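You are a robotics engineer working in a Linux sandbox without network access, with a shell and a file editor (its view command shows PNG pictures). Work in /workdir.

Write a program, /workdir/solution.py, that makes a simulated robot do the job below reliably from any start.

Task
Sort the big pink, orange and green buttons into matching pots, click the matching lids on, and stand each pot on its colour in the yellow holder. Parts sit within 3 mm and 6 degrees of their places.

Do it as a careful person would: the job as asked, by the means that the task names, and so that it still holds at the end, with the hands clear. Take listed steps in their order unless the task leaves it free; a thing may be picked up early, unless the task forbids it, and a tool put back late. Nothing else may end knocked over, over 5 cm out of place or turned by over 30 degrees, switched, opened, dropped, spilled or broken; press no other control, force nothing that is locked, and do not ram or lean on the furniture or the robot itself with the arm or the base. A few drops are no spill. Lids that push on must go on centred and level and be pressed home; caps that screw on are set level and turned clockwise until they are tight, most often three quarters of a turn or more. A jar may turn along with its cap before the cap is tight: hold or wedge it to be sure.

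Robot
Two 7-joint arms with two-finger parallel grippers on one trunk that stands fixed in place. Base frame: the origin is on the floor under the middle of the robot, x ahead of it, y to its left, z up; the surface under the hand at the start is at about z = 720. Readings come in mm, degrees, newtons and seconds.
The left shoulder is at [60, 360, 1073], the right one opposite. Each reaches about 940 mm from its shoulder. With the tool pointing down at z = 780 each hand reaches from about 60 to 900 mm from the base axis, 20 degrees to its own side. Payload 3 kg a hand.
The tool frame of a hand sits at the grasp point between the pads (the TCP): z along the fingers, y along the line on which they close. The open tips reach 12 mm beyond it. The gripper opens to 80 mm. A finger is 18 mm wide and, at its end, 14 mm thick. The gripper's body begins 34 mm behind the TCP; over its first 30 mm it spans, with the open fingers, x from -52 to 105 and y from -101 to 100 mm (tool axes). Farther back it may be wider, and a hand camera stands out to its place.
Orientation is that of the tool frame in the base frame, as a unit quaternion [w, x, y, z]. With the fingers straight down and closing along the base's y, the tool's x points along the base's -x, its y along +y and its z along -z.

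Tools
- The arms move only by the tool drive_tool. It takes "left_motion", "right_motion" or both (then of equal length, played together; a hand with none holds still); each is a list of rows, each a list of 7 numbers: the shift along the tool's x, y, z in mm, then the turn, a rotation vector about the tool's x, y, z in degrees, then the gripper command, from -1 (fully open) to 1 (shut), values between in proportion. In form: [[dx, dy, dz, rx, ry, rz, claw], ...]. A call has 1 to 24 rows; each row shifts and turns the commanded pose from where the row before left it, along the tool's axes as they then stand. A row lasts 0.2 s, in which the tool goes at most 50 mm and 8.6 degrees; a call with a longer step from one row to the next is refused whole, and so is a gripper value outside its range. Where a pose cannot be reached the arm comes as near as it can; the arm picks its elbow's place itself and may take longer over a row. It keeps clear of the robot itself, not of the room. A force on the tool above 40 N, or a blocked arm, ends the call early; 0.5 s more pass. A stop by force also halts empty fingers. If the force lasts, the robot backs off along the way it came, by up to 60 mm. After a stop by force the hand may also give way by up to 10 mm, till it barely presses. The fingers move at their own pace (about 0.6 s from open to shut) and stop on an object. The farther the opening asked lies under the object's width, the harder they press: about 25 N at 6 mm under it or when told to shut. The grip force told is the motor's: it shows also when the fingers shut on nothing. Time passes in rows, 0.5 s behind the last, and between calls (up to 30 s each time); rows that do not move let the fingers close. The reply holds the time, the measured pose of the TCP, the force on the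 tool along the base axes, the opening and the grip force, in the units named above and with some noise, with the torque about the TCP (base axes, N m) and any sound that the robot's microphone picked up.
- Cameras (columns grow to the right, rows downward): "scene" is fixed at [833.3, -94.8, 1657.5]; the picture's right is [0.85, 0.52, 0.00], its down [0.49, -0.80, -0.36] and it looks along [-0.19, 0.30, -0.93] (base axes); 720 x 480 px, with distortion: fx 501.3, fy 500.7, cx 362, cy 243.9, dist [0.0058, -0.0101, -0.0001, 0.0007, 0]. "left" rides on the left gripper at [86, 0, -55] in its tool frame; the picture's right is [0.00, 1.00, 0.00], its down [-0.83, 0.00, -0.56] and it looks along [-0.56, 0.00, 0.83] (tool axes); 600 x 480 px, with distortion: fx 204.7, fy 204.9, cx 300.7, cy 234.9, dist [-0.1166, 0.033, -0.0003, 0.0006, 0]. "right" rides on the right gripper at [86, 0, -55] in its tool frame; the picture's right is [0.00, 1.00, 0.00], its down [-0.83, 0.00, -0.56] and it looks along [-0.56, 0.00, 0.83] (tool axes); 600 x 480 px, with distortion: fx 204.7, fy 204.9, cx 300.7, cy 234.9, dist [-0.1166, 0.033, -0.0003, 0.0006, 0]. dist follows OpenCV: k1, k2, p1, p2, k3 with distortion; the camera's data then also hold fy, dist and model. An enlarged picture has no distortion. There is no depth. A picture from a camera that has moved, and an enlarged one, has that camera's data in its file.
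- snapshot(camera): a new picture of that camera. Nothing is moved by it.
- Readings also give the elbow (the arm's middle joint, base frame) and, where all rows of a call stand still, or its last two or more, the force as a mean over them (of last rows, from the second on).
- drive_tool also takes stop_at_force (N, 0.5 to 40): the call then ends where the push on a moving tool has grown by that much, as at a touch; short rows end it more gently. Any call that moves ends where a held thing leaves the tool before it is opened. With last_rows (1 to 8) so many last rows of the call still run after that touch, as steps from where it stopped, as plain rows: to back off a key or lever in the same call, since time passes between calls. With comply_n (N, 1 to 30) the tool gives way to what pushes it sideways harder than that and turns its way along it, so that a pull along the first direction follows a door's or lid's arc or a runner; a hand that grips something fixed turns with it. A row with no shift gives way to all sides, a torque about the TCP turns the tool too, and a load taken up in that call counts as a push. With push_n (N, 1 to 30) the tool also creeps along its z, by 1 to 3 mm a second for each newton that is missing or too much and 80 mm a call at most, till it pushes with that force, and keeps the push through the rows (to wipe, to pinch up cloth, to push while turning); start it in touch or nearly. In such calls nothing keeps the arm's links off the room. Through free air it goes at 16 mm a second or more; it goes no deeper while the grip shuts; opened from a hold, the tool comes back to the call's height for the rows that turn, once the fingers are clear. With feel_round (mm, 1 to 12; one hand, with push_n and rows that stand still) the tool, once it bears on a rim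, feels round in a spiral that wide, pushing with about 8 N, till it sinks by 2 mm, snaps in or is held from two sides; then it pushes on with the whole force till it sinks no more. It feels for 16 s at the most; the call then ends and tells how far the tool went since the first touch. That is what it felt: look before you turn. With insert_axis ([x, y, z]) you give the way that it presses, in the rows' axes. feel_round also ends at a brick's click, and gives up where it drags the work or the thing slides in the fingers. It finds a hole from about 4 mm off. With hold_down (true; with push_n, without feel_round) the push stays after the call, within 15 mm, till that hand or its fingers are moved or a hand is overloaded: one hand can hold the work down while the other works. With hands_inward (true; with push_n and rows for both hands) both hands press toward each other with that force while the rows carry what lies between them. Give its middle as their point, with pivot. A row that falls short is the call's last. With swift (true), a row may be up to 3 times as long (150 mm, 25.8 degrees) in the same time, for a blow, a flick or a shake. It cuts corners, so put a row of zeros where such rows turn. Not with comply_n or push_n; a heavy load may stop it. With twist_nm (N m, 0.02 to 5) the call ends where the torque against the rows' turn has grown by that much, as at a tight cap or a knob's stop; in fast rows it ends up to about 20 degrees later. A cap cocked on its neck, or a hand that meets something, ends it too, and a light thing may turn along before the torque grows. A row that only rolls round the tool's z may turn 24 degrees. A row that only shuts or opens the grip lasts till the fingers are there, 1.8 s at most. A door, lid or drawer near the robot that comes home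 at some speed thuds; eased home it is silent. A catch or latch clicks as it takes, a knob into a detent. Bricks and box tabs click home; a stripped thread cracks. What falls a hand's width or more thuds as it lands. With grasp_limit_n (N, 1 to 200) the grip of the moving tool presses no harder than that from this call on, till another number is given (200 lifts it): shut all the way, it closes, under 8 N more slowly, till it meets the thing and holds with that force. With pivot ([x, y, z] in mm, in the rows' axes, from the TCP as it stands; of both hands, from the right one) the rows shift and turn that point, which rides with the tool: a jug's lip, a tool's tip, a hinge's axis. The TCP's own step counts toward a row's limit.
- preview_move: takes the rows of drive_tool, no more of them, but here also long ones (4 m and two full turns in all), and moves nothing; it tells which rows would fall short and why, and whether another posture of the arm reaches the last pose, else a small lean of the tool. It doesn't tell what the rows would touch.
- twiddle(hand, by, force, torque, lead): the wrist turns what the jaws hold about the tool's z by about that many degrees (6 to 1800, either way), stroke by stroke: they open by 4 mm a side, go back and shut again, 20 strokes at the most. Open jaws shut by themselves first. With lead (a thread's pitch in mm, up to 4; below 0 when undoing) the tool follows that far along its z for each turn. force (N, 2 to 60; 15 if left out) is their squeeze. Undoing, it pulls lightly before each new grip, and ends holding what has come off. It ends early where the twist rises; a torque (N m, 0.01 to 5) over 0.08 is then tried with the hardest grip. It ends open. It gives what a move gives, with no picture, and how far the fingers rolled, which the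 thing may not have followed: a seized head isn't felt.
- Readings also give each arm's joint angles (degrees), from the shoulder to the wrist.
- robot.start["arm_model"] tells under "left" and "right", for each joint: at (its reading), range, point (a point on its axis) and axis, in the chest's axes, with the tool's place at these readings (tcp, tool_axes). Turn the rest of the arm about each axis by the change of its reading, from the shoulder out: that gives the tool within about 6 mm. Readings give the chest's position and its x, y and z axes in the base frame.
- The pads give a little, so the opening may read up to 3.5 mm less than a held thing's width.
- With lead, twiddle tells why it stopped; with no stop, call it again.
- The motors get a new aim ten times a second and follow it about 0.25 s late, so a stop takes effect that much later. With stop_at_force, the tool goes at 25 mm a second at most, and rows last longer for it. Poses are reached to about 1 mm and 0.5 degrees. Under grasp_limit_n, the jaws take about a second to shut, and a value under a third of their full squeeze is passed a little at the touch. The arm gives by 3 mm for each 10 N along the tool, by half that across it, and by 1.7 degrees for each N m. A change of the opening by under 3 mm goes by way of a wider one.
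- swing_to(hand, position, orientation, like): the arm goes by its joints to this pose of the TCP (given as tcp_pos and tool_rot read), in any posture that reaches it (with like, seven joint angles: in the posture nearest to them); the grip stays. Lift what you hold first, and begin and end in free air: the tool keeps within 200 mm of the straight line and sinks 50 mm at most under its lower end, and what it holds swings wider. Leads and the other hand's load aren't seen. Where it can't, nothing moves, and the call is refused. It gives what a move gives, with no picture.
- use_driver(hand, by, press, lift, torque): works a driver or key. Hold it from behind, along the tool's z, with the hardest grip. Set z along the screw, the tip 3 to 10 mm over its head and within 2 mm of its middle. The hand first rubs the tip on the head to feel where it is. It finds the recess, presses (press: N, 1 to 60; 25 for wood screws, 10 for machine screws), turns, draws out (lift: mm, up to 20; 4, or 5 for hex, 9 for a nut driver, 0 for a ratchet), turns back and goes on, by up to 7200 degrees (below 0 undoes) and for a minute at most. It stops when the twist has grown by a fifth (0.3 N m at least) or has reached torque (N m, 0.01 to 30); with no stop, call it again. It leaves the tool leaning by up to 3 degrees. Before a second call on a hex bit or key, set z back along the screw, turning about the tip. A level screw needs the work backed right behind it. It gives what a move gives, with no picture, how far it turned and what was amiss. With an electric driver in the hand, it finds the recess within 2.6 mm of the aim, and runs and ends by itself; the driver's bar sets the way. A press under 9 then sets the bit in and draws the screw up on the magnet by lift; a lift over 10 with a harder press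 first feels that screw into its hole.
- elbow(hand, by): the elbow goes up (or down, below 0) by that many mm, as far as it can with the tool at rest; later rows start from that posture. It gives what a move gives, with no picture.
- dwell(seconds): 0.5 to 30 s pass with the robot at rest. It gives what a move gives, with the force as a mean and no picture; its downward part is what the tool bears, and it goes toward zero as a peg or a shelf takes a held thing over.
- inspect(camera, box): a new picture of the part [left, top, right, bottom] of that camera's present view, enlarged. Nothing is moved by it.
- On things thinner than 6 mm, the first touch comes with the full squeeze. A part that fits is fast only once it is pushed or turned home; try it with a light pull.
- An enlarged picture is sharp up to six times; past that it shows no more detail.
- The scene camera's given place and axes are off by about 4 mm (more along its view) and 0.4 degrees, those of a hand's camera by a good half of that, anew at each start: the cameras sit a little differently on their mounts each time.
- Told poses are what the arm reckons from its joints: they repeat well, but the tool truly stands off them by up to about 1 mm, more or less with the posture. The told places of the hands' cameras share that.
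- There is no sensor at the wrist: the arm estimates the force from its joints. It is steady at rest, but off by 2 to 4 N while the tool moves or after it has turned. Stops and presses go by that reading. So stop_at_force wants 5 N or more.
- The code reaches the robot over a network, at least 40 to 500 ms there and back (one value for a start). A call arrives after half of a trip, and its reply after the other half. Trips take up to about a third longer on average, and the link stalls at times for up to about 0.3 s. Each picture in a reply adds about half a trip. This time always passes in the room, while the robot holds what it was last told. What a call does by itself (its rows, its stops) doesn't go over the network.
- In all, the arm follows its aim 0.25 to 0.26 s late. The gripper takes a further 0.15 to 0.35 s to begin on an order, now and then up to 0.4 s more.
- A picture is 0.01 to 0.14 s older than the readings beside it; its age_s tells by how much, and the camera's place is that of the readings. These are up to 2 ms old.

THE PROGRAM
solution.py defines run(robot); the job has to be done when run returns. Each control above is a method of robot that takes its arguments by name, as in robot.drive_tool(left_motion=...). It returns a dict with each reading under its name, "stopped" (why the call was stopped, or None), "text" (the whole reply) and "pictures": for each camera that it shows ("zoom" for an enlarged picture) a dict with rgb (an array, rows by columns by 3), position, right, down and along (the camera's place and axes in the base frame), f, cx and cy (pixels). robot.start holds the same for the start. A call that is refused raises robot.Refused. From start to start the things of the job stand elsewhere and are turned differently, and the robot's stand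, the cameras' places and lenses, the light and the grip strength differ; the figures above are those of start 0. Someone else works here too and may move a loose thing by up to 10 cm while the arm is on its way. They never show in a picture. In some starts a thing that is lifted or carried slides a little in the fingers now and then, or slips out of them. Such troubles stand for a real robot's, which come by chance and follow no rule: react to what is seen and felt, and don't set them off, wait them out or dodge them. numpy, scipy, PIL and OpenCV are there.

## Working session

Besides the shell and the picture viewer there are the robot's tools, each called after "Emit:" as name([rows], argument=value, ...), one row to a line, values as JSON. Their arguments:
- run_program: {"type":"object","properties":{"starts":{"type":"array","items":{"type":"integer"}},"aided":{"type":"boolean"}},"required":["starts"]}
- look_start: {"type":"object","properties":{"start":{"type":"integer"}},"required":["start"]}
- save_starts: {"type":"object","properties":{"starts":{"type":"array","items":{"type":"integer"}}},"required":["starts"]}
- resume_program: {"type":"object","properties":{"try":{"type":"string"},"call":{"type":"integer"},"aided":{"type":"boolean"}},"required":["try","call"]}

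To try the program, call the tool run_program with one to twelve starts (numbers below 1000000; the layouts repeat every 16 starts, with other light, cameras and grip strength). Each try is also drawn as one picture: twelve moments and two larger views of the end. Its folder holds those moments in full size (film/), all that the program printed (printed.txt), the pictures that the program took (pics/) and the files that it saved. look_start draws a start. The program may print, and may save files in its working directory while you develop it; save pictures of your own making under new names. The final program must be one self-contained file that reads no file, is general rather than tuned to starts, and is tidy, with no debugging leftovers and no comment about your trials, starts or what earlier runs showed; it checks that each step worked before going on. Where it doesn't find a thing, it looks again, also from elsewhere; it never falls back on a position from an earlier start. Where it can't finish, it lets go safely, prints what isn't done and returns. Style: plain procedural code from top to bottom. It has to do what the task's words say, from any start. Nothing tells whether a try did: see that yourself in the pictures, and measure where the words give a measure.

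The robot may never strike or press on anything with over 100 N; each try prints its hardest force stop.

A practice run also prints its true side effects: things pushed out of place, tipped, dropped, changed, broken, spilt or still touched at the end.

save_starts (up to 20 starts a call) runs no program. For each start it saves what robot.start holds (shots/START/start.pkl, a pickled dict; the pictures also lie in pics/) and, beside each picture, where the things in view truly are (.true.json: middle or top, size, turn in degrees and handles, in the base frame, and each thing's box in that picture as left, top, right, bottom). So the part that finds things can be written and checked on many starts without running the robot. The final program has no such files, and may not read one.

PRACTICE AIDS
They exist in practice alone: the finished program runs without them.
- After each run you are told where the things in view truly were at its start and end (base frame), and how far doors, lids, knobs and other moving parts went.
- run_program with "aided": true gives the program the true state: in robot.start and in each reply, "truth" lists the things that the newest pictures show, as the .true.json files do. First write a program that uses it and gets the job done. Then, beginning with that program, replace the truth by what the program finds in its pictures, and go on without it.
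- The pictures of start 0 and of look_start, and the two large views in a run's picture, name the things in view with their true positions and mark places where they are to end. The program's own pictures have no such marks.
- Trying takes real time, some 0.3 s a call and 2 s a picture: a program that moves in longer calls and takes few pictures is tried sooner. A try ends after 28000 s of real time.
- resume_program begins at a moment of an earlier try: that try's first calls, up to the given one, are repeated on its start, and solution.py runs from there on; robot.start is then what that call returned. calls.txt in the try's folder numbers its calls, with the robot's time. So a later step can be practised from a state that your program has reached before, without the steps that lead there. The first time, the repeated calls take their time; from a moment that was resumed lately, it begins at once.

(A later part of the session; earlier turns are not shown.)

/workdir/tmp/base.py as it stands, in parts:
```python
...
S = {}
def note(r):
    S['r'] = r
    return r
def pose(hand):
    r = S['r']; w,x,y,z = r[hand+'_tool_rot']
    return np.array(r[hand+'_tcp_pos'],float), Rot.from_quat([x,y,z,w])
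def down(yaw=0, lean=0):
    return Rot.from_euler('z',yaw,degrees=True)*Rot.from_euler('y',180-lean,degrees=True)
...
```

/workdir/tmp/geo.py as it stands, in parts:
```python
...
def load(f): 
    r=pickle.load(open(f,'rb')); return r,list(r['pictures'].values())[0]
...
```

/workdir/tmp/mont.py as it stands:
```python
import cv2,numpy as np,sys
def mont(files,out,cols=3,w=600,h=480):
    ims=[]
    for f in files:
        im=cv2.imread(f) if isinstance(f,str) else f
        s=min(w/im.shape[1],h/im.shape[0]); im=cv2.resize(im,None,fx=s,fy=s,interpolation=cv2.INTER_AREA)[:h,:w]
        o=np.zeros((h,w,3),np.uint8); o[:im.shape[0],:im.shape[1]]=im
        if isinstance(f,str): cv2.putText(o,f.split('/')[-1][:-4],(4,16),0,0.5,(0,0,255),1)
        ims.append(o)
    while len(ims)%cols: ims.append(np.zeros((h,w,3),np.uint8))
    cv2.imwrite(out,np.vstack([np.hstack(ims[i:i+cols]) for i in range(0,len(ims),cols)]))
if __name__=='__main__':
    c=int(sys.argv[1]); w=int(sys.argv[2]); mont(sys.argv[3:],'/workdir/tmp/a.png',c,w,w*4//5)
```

```bash
cd /workdir/runs/004_start0; cut -c1-230 printed.txt | head -75; python3 ../../tmp/mont.py 4 480 p*_zoom.png
```

```text
go right [773 -63 800] -> [773.0, -62.6, 799.6] [0.11 0.34 0.11] F [0.8, 0.7, -0.2] w 41.9 0.0 None t 2.0 []
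      T coat button [773.0, -63.0, 724.0] 0 [720.0, 727.0] {}
go right [773 -63 744] -> [773.1, -62.7, 745.0] [-0.34 -0.34 -0.46] F [0.5, 0.1, 1.5] w 41.9 0.0 None t 3.5 []
go right [773 -63 728] -> [773.1, -62.6, 732.2] [ 0.46 -0.11  0.11] F [-0.5, 0.1, 0.5] w 41.9 0.0 stopped in row 5 (right hand): the force on the tool changed by as much as was asked; the commanded pose now lies on the row's line,
    time: 5.4 | tcp_pos: [773.1, -62.6, 732.2] | tool_rot: [0.001, 0.001, 1.0, -0.004] | ft_force: [-0.5, 0.1, 0.5] | ft_torque: [0.03, -0.07, 0.0] | gripper_width: 41.9 | finger_force: 0.0 | stopped in row 5 (right hand): the for
go right [773.  -63.  733.5] -> [773.9, -63.6, 733.3] [0.   0.11 0.11] F [-1.2, 0.1, -0.5] w 41.9 0.1 None t 6.3 []
    time: 8.2 | tcp_pos: [773.9, -63.4, 733.4] | tool_rot: [-0.001, 0.001, 1.0, 0.0] | ft_force: [-1.2, 0.3, -0.2] | mean force: [-1.14, 0.24, -0.38] | ft_torque: [-0.07, -0.19, -0.08] | gripper_width: 26.4 | finger_force: 25.1
go right [773 -63 800] -> [772.6, -64.1, 799.2] [0.   0.23 0.11] F [-0.2, 0.8, -2.0] w 26.4 25.1 None t 9.3 []
go right [701  35 810] -> [700.9, 33.9, 810.8] [-0.23 -0.46 -0.23] F [0.2, 0.1, -0.8] w 26.4 24.9 None t 10.7 []
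      T coat button [699.0, 35.0, 801.0] 1 [797.0, 805.0] {}
      T button pot [701.0, 35.0, 735.0] 0 [720.0, 751.0] {}
go right [701  35 766] -> [700.5, 36.2, 765.8] [-0.    0.   -0.34] F [-0.3, -0.5, 0.1] w 26.4 25.2 None t 12.1 []
    time: 13.2 | tcp_pos: [700.4, 36.1, 765.6] | tool_rot: [0.0, 0.002, 1.0, 0.0] | ft_force: [-0.1, -1.1, 1.1] | mean force: [-0.26, -0.97, 0.88] | ft_torque: [0.15, 0.07, 0.08] | gripper_width: 42.2 | finger_force: 0.1
go right [731  35 850] -> [730.9, 35.8, 849.9] [-0.    0.23 -0.34] F [-2.1, -0.7, -0.9] w 42.2 0.1 None t 14.3 []
      T coat button [699.0, 39.0, 728.0] 0 [724.0, 731.0] {}
      T button pot [701.0, 35.0, 735.0] 0 [720.0, 751.0] {}
go right [ 550 -300  850] -> [548.9, -299.7, 849.7] [-0.11 -0.11  0.  ] F [1.3, 0.7, -0.8] w 42.2 0.0 None t 17.2 []
go left [653 297 800] -> [652.6, 297.1, 800.7] [-0.    0.34 -0.11] F [1.1, 0.0, -0.2] w 41.9 0.0 None t 19.3 []
      T coat button [653.0, 297.0, 728.0] 0 [724.0, 731.0] {}
go left [653 297 748] -> [654.1, 297.1, 747.7] [-0.34 -0.34  0.  ] F [0.6, 0.0, 0.1] w 41.9 0.1 None t 20.8 []
go left [653 297 732] -> [654.2, 297.0, 746.7] [-0.46 -0.46  0.  ] F [-0.6, 0.2, -0.2] w 41.9 0.2 stopped in row 3 (left hand): the force on the tool changed by as much as was asked; the commanded pose now lies on the row's line, 
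    time: 22.1 | tcp_pos: [654.2, 297.0, 746.7] | tool_rot: [0.004, 0.0, 1.0, 0.004] | ft_force: [-0.6, 0.2, -0.2] | ft_torque: [0.04, 0.02, 0.01] | gripper_width: 41.9 | finger_force: 0.2 | stopped in row 3 (left hand): the force
go left [653.  297.  737.5] -> [654.7, 297.2, 745.9] [-0.11  0.   -0.11] F [-2.1, 0.4, 15.2] w 42.2 0.1 None t 23.0 []
    time: 24.5 | tcp_pos: [655.2, 298.4, 745.7] | tool_rot: [0.004, 0.001, 1.0, -0.004] | ft_force: [-1.1, 1.7, 17.0] | mean force: [-1.54, 1.4, 16.11] | ft_torque: [0.2, -0.06, 0.15] | gripper_width: 0.0 | finger_force: 19.1
go left [653 297 800] -> [650.8, 296.1, 791.4] [ 0.11  0.69 -0.  ] F [0.5, -0.8, -1.3] w 0.0 19.0 None t 25.6 []
go left [701  35 810] -> [700.7, 34.6, 810.6] [-0.23  0.   -0.34] F [0.1, 0.0, -0.1] w 0.0 19.1 None t 27.6 []
      T coat button [699.0, 39.0, 728.0] 0 [724.0, 731.0] {}
      T button pot [701.0, 35.0, 735.0] 0 [720.0, 751.0] {}
go left [701  35 766] -> [701.2, 35.5, 765.2] [0.   0.   0.34] F [-0.7, -0.1, -0.5] w 0.0 19.1 None t 29.0 []
    time: 30.6 | tcp_pos: [701.3, 35.2, 765.5] | tool_rot: [0.0, 0.003, 1.0, 0.0] | ft_force: [-0.4, -0.8, -0.3] | mean force: [-0.49, -0.77, -0.48] | ft_torque: [0.12, 0.0, -0.16] | gripper_width: 41.6 | finger_force: 0.1
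go left [731  35 850] -> [730.8, 35.4, 849.9] [0.   0.11 0.34] F [-0.9, -0.1, -1.0] w 41.6 0.1 None t 31.7 []
      T coat button [699.0, 39.0, 728.0] 0 [724.0, 731.0] {}
      T button pot [701.0, 35.0, 735.0] 0 [720.0, 751.0] {}
go left [581 352 800] -> [579.5, 351.0, 798.7] [-0.32 -0.16 -0.49] F [0.4, -3.4, 0.1] w 41.6 0.0 None t 35.3 []
      T coat button [581.0, 352.0, 724.0] 0 [720.0, 727.0] {}
go left [581 352 744] -> [580.6, 351.6, 743.3] [ 0.08 -0.08  0.  ] F [-0.8, -3.7, 0.0] w 41.6 0.2 None t 36.8 []
go left [581 352 728] -> [581.2, 351.3, 732.2] [ 0.   -0.16  0.  ] F [0.5, 0.2, -0.7] w 41.6 0.2 stopped in row 4 (left hand): the force on the tool passed its limit at 40 N (the readings are from after the stop); the commanded po
    time: 38.4 | tcp_pos: [581.2, 351.3, 732.2] | tool_rot: [0.001, 0.707, 0.707, -0.001] | ft_force: [0.5, 0.2, -0.7] | ft_torque: [0.06, 0.11, -0.01] | gripper_width: 41.6 | finger_force: 0.2 | stops so far: 1, the hardest at 40
go left [581.  352.  733.5] -> [580.6, 352.5, 733.2] [ 0.   -0.16  0.  ] F [0.9, 0.4, -0.1] w 41.6 0.1 None t 39.3 []
    time: 41.1 | tcp_pos: [580.6, 352.4, 733.1] | tool_rot: [0.001, 0.707, 0.707, -0.001] | ft_force: [0.5, 0.7, 0.0] | mean force: [0.61, 0.67, -0.03] | ft_torque: [-0.04, 0.1, -0.1] | gripper_width: 26.7 | finger_force: 25.2 | s
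go left [581 352 800] -> [581.2, 351.2, 800.3] [-0.16  0.32 -0.08] F [0.7, 0.6, -1.0] w 26.7 24.7 None t 42.4 []
go left [701  35 810] -> [700.9, 35.6, 810.4] [-0.23 -0.11  0.46] F [-0.6, 3.3, 1.1] w 26.7 25.2 None t 45.5 []
      T coat button [699.0, 39.0, 728.0] 0 [724.0, 731.0] {}
      T coat button [701.0, 34.0, 801.0] 0 [797.0, 805.0] {}
      T button pot [701.0, 35.0, 735.0] 0 [720.0, 751.0] {}
go left [701  35 766] -> [700.8, 34.5, 765.8] [ 0.34  0.34 -0.11] F [0.5, 3.7, 0.2] w 26.7 25.3 None t 47.0 []
    time: 48.3 | tcp_pos: [700.7, 34.7, 765.7] | tool_rot: [-0.003, -0.005, 1.0, -0.003] | ft_force: [0.4, 4.1, 0.7] | mean force: [0.44, 4.02, 0.75] | ft_torque: [-0.84, 0.24, 0.02] | gripper_width: 41.6 | finger_force: 0.0 | sto
go left [731  35 850] -> [730.5, 34.5, 850.0] [ 0.11 -0.11  0.34] F [-1.2, 3.1, 1.1] w 41.6 0.1 None t 49.5 []
      T coat button [699.0, 39.0, 728.0] 0 [724.0, 731.0] {}
      T coat button [703.0, 31.0, 735.0] 0 [731.0, 739.0] {}
      T button pot [701.0, 35.0, 735.0] 0 [720.0, 751.0] {}
go left [550 350 850] -> [549.1, 349.5, 851.1] [-0.   -0.23 -0.11] F [-1.2, 2.8, -0.1] w 41.6 0.0 None t 52.4 []
go right [ 601 -138  800] -> [600.8, -137.9, 800.2] [0.34 0.23 0.11] F [-1.5, -0.9, -1.1] w 66.3 0.1 None t 53.9 []
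      T pot lid [601.0, -138.0, 725.0] 0 [720.0, 730.0] {}
go right [ 601.  -138.   734.5] -> [602.1, -137.1, 736.0] [-0.23 -0.34  0.11] F [-2.8, -0.9, -0.3] w 66.3 0.0 None t 55.4 []
    time: 57.3 | tcp_pos: [601.2, -137.8, 735.5] | tool_rot: [0.003, 0.001, 1.0, 0.002] | ft_force: [-1.1, -1.8, -0.5] | mean force: [-1.15, -1.65, -0.25] | ft_torque: [0.05, -0.09, 0.18] | gripper_width: 48.8 | finger_force: 24.6
go right [ 601 -138  800] -> [600.2, -137.9, 799.2] [-0.11  0.11 -0.34] F [-0.7, 1.0, -1.4] w 48.8 24.7 None t 58.4 []
go right [701  35 815] -> [702.6, 34.9, 815.2] [-0.11  0.    0.23] F [-2.5, -1.9, -0.5] w 48.8 25.1 None t 60.1 []
      T coat button [699.0, 39.0, 728.0] 0 [724.0, 731.0] {}
      T coat button [703.0, 31.0, 735.0] 0 [731.0, 739.0] {}
      T button pot [701.0, 35.0, 735.0] 0 [720.0, 751.0] {}
      T pot lid [701.0, 35.0, 805.0] 0 [800.0, 810.0] {}
go right [701  35 772] -> [700.2, 35.2, 772.4] [-0.23 -0.11 -0.34] F [-0.8, -0.7, 0.5] w 48.8 24.8 None t 61.6 []
go right [701  35 769] -> [701.0, 34.4, 769.0] [0.46 0.11 0.23] F [-0.7, -0.8, 1.1] w 48.8 24.8 None t 62.5 []
      T coat button [699.0, 39.0, 728.0] 0 [724.0, 731.0] {}
      T coat button [703.0, 31.0, 735.0] 0 [731.0, 739.0] {}
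      T button pot [701.0, 35.0, 735.0] 0 [720.0, 751.0] {}
      T pot lid [701.0, 34.0, 759.0] 1 [753.0, 764.0] {}
    time: 64.8 | tcp_pos: [701.8, 34.9, 761.9] | tool_rot: [-0.001, 0.002, 1.0, -0.004] | ft_force: [-1.3, -0.8, 1.4] | mean force: [-1.3, -1.05, 1.51] | ft_torque: [-0.04, -0.2, 0.03] | gripper_width: 48.8 | finger_force: 24.9 | 
      T coat button [699.0, 38.0, 728.0] 0 [724.0, 731.0] {}
      T coat button [703.0, 31.0, 735.0] 0 [731.0, 739.0] {}
      T button pot [701.0, 35.0, 735.0] 0 [720.0, 751.0] {}
      T pot lid [701.0, 35.0, 752.0] 1 [746.0, 757.0] {}
    time: 67.0 | tcp_pos: [703.3, 36.0, 759.3] | tool_rot: [0.002, 0.002, 1.0, -0.003] | ft_force: [-2.8, -1.3, 11.0] | mean force: [-2.56, -1.15, 9.12] | ft_torque: [-0.07, -0.15, 0.09] | gripper_width: 48.8 | finger_force: 25.0 
      T coat button [700.0, 39.0, 727.0] 0 [724.0, 731.0] {}
```

View /workdir/tmp/a.png

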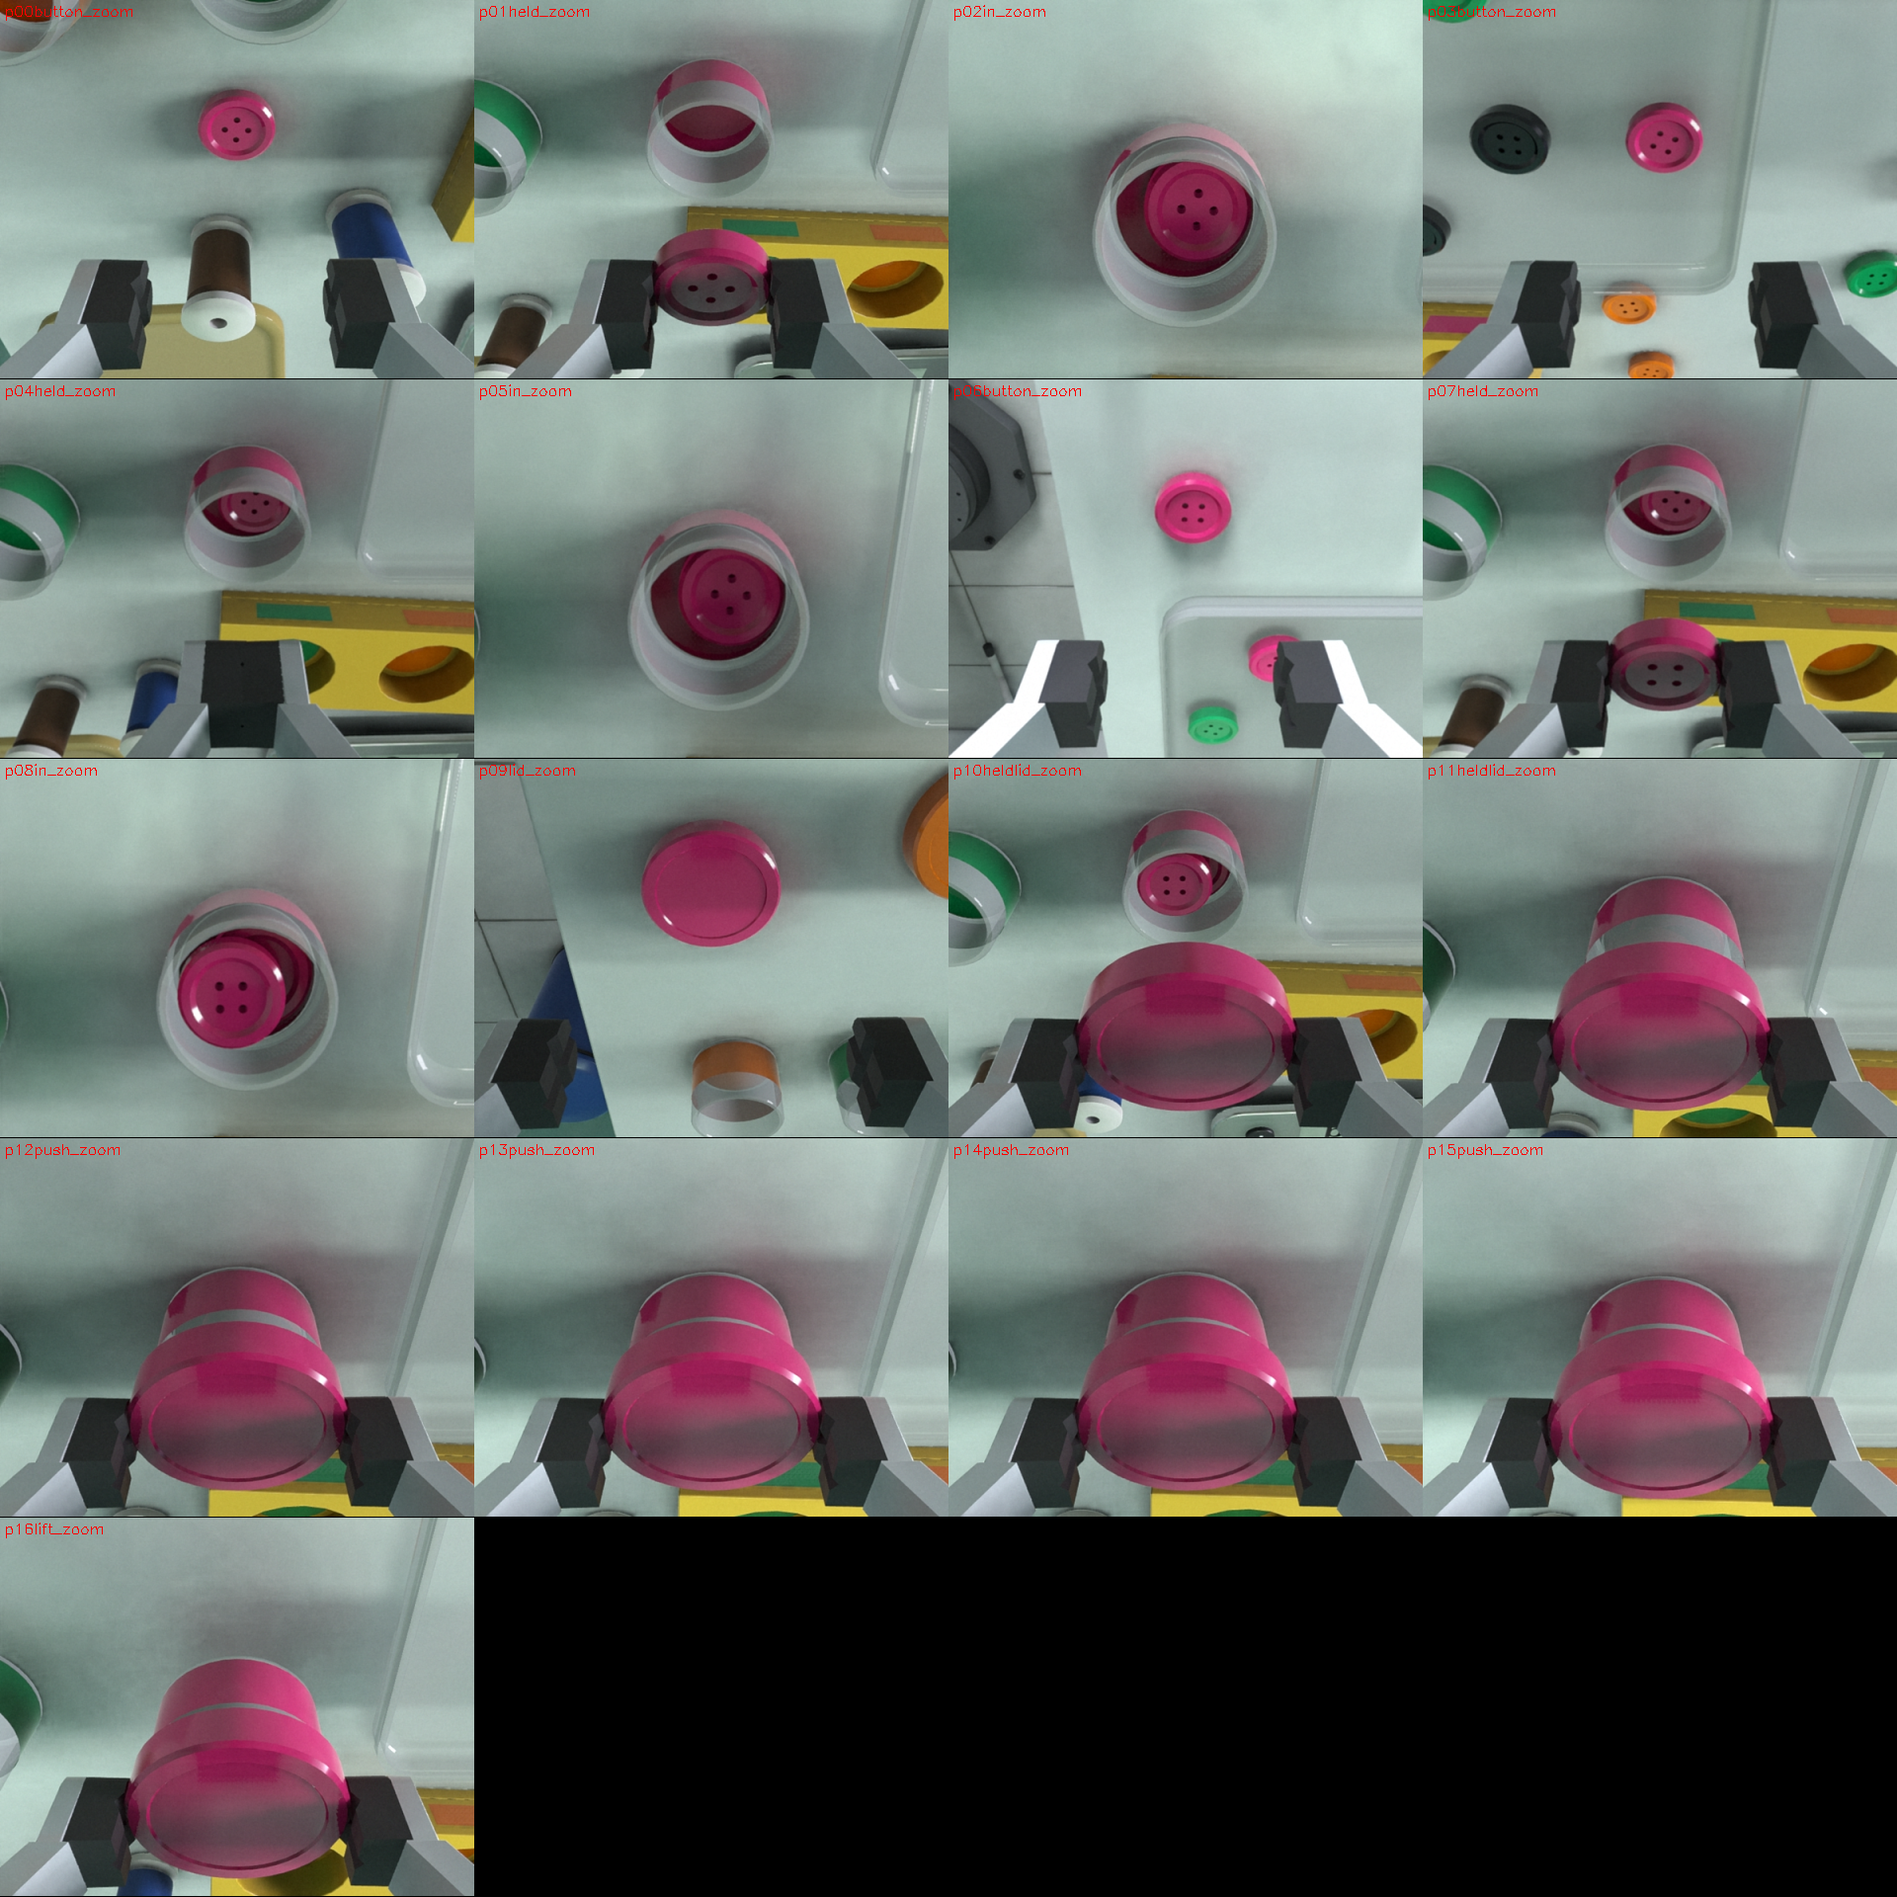

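```bash
cd /workdir; grep -m3 -o "stopped in row.*" runs/004_start0/printed.txt | cut -c1-420; python3 -c "
import pickle
r=pickle.load(open('runs/004_start0/p13push.pkl','rb')); print(r['state'].keys()); print(r['state'].get('heard'))"
cat tmp/base.py > solution.py; cat >> solution.py <<'E'
AIM={}
def move(robot,goals):
    n=1
    for h,g in goals.items():
        d=np.array(g,float)-AIM[h]; n=max(n,np.linalg.norm(d[:3])/45,np.hypot(d[3],d[4])/8.2)
    n=int(np.ceil(n)); R={}
    for h,g in goals.items():
        P=np.linspace(AIM[h],g,n+1); R[h]=[]
        for a,b in zip(P,P[1:]):
            Ra=down(*a[3:]).inv()
            R[h].append([*map(float,Ra.apply(b[:3]-a[:3])),*map(float,(Ra*down(*b[3:])).as_rotvec(degrees=True)),-1])
        AIM[h]=np.array(g,float)
    for i in range(0,n,24): r=note(robot.drive_tool(**{h+'_motion':R[h][i:i+24] for h in R}))
    for h,g in goals.items():
        p,Q=pose(h); e=np.linalg.norm(p-g[:3]); a=np.degrees((Q.inv()*down(*g[3:])).magnitude())
        if e>2 or a>1 or r['stopped']: print(h,g,round(e,1),round(a,1),r[h+'_joint angles'],r['stopped'])
def run(robot):
    note(robot.start)
    for h in ('left','right'): AIM[h]=np.array([*pose(h)[0],0,0])
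    out=[]
    for x,turn,ys in [(580,0,(60,220,380)),(680,-90,(320,160,0)),(770,-180,(60,220,380))]:
        for yl,yr in zip(ys,ys[::-1]):
            move(robot,{'left':np.array([x,yl,890,turn,0]),'right':np.array([x,-yr,890,-turn,0])})
            for h in ('left','right'):
                r=robot.snapshot(camera=h); out.append((h,r['pictures'][h],r['truth'],S['r'][h+'_tcp_pos'],S['r'][h+'_tool_rot'],S['r'][h+'_joint angles']))
    print(S['r']['time'])
    pickle.dump(out,open('survey.pkl','wb'))
E
```

```text
stopped in row 5 (right hand): the force on the tool changed by as much as was asked; the commanded pose now lies on the row's line, as far along as the tool got t 5.4 []
stopped in row 5 (right hand): the force on the tool changed by as much as was asked; the commanded pose now lies on the row's line, as far along as the tool got
stopped in row 3 (left hand): the force on the tool changed by as much as was asked; the commanded pose now lies on the row's line, as far along as the tool got t 22.1 []
dict_keys(['stopped', 'text', 'time', 'left_tcp_pos', 'left_tool_rot', 'left_ft_force', 'left_mean force', 'left_ft_torque', 'left_gripper_width', 'left_finger_force', 'left_joint angles', 'left_elbow', 'right_tcp_pos', 'right_tool_rot', 'right_ft_force', 'right_mean force', 'right_ft_torque', 'right_gripper_width', 'right_finger_force', 'right_joint angles', 'right_elbow', "right joints allow a turn about the tool's z of", 'chest position', 'chest axes', 'heard', 'stops so far', 'truth'])
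snap
```

Emit:
run_program(starts=[1], aided=true)

```text
start 1: the program ran to its end; ended at 36 s after 27 calls; force stops 0; side effects: none; picture: runs/005_start1/film.png
truly, at the start (base frame, mm): pot holder middle [848.0, 139.0, 730.0], turned -86.0 degrees; coat button middle [639.0, 306.0, 728.0], turned 120.0 degrees; coat button middle [767.0, 418.0, 724.0], turned -120.0 degrees; coat button middle [601.0, -61.0, 724.0], turned -25.0 degrees; coat button middle [687.0, 402.0, 724.0], turned -169.0 degrees; coat button middle [727.0, -111.0, 724.0], turned 78.0 degrees; coat button middle [602.0, 139.0, 724.0], turned 138.0 degrees; coat button middle [658.0, 242.0, 728.0], turned -113.0 degrees; coat button middle [841.0, 330.0, 724.0], turned 110.0 degrees; coat button middle [734.0, 296.0, 728.0], turned -126.0 degrees; button pot middle [737.0, 36.0, 735.0], turned -123.0 degrees; button pot middle [834.0, -148.0, 735.0], turned 111.0 degrees; button pot middle [739.0, -42.0, 735.0], turned -59.0 degrees; pot lid middle [611.0, -139.0, 725.0], turned -96.0 degrees; pot lid middle [662.0, -49.0, 725.0], turned -84.0 degrees; pot lid middle [632.0, 32.0, 725.0], turned -96.0 degrees
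truly, at the end (base frame, mm): pot holder middle [848.0, 139.0, 730.0], turned -86.0 degrees; coat button middle [639.0, 306.0, 728.0], turned 120.0 degrees; coat button middle [767.0, 418.0, 724.0], turned -120.0 degrees; coat button middle [601.0, -61.0, 724.0], turned -25.0 degrees; coat button middle [687.0, 402.0, 724.0], turned -169.0 degrees; coat button middle [727.0, -111.0, 724.0], turned 78.0 degrees; coat button middle [602.0, 139.0, 724.0], turned 138.0 degrees; coat button middle [658.0, 242.0, 728.0], turned -113.0 degrees; coat button middle [841.0, 330.0, 724.0], turned 110.0 degrees; coat button middle [734.0, 296.0, 728.0], turned -126.0 degrees; button pot middle [737.0, 36.0, 735.0], turned -123.0 degrees; button pot middle [834.0, -148.0, 735.0], turned 111.0 degrees; button pot middle [739.0, -42.0, 735.0], turned -59.0 degrees; pot lid middle [611.0, -139.0, 725.0], turned -96.0 degrees; pot lid middle [662.0, -49.0, 725.0], turned -84.0 degrees; pot lid middle [632.0, 32.0, 725.0], turned -96.0 degrees
right [ 680 -320  890   90    0] 2.6 0.0 [-15.0, 27.2, 20.0, 111.1, -13.0, 43.8, -77.6] None
34.6
```

```bash
cd /workdir/runs; d=$(ls -d *_start1 | tail -1); cd $d; python3 ../../tmp/mont.py 5 380 $(ls pics/*.png | grep -v 000_); python3 -c "
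import pickle
for o in pickle.load(open('survey.pkl','rb')): print(o[0],o[3],o[5])"
```

```text
left [580.1, 59.9, 890.2] [16.8, 23.5, 13.6, 116.0, -8.2, 41.6, 35.6]
right [579.2, -380.0, 890.5] [-1.5, 11.7, -0.7, 133.5, 0.5, 34.8, -2.6]
left [580.4, 219.9, 889.9] [4.5, 14.5, 10.3, 129.7, -4.1, 36.0, 17.8]
right [579.4, -219.9, 889.9] [10.1, 14.3, 4.9, 129.7, -2.3, 36.2, 16.9]
left [580.5, 378.3, 890.0] [-6.6, 12.0, 4.5, 133.3, -1.7, 34.8, -0.8]
right [580.0, -61.8, 890.4] [21.4, 22.8, 8.7, 116.5, -5.1, 41.1, 33.3]
left [680.2, 320.1, 889.5] [-13.5, 27.0, 18.1, 111.2, -11.5, 43.5, -79.0]
right [679.7, 0.0, 890.5] [12.9, 43.5, 22.2, 84.4, -18.3, 55.8, -49.8]
left [680.2, 159.6, 890.2] [-0.1, 31.9, 19.9, 103.5, -14.2, 47.1, -63.3]
right [679.8, -158.6, 890.4] [-1.8, 32.2, 21.9, 103.5, -15.7, 47.2, -62.2]
left [681.5, 1.2, 890.0] [14.2, 43.3, 20.2, 84.3, -16.7, 55.4, -51.1]
right [680.1, -317.4, 890.5] [-15.0, 27.2, 20.0, 111.1, -13.0, 43.8, -77.6]
left [770.6, 59.9, 889.8] [4.1, 58.1, 32.0, 62.2, -29.2, 66.9, -145.3]
right [769.3, -380.3, 890.8] [-26.6, 44.9, 32.1, 86.1, -26.7, 56.9, -167.2]
left [769.9, 220.8, 890.0] [-13.1, 47.7, 32.5, 81.7, -27.7, 58.6, -154.6]
right [769.0, -219.7, 890.5] [-13.2, 47.6, 32.7, 81.8, -27.8, 58.9, -154.4]
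left [770.2, 380.7, 890.3] [-27.3, 45.3, 33.0, 86.0, -27.4, 56.8, -166.9]
right [769.5, -59.4, 890.8] [4.4, 58.0, 31.6, 62.1, -28.8, 67.3, -145.4]
```

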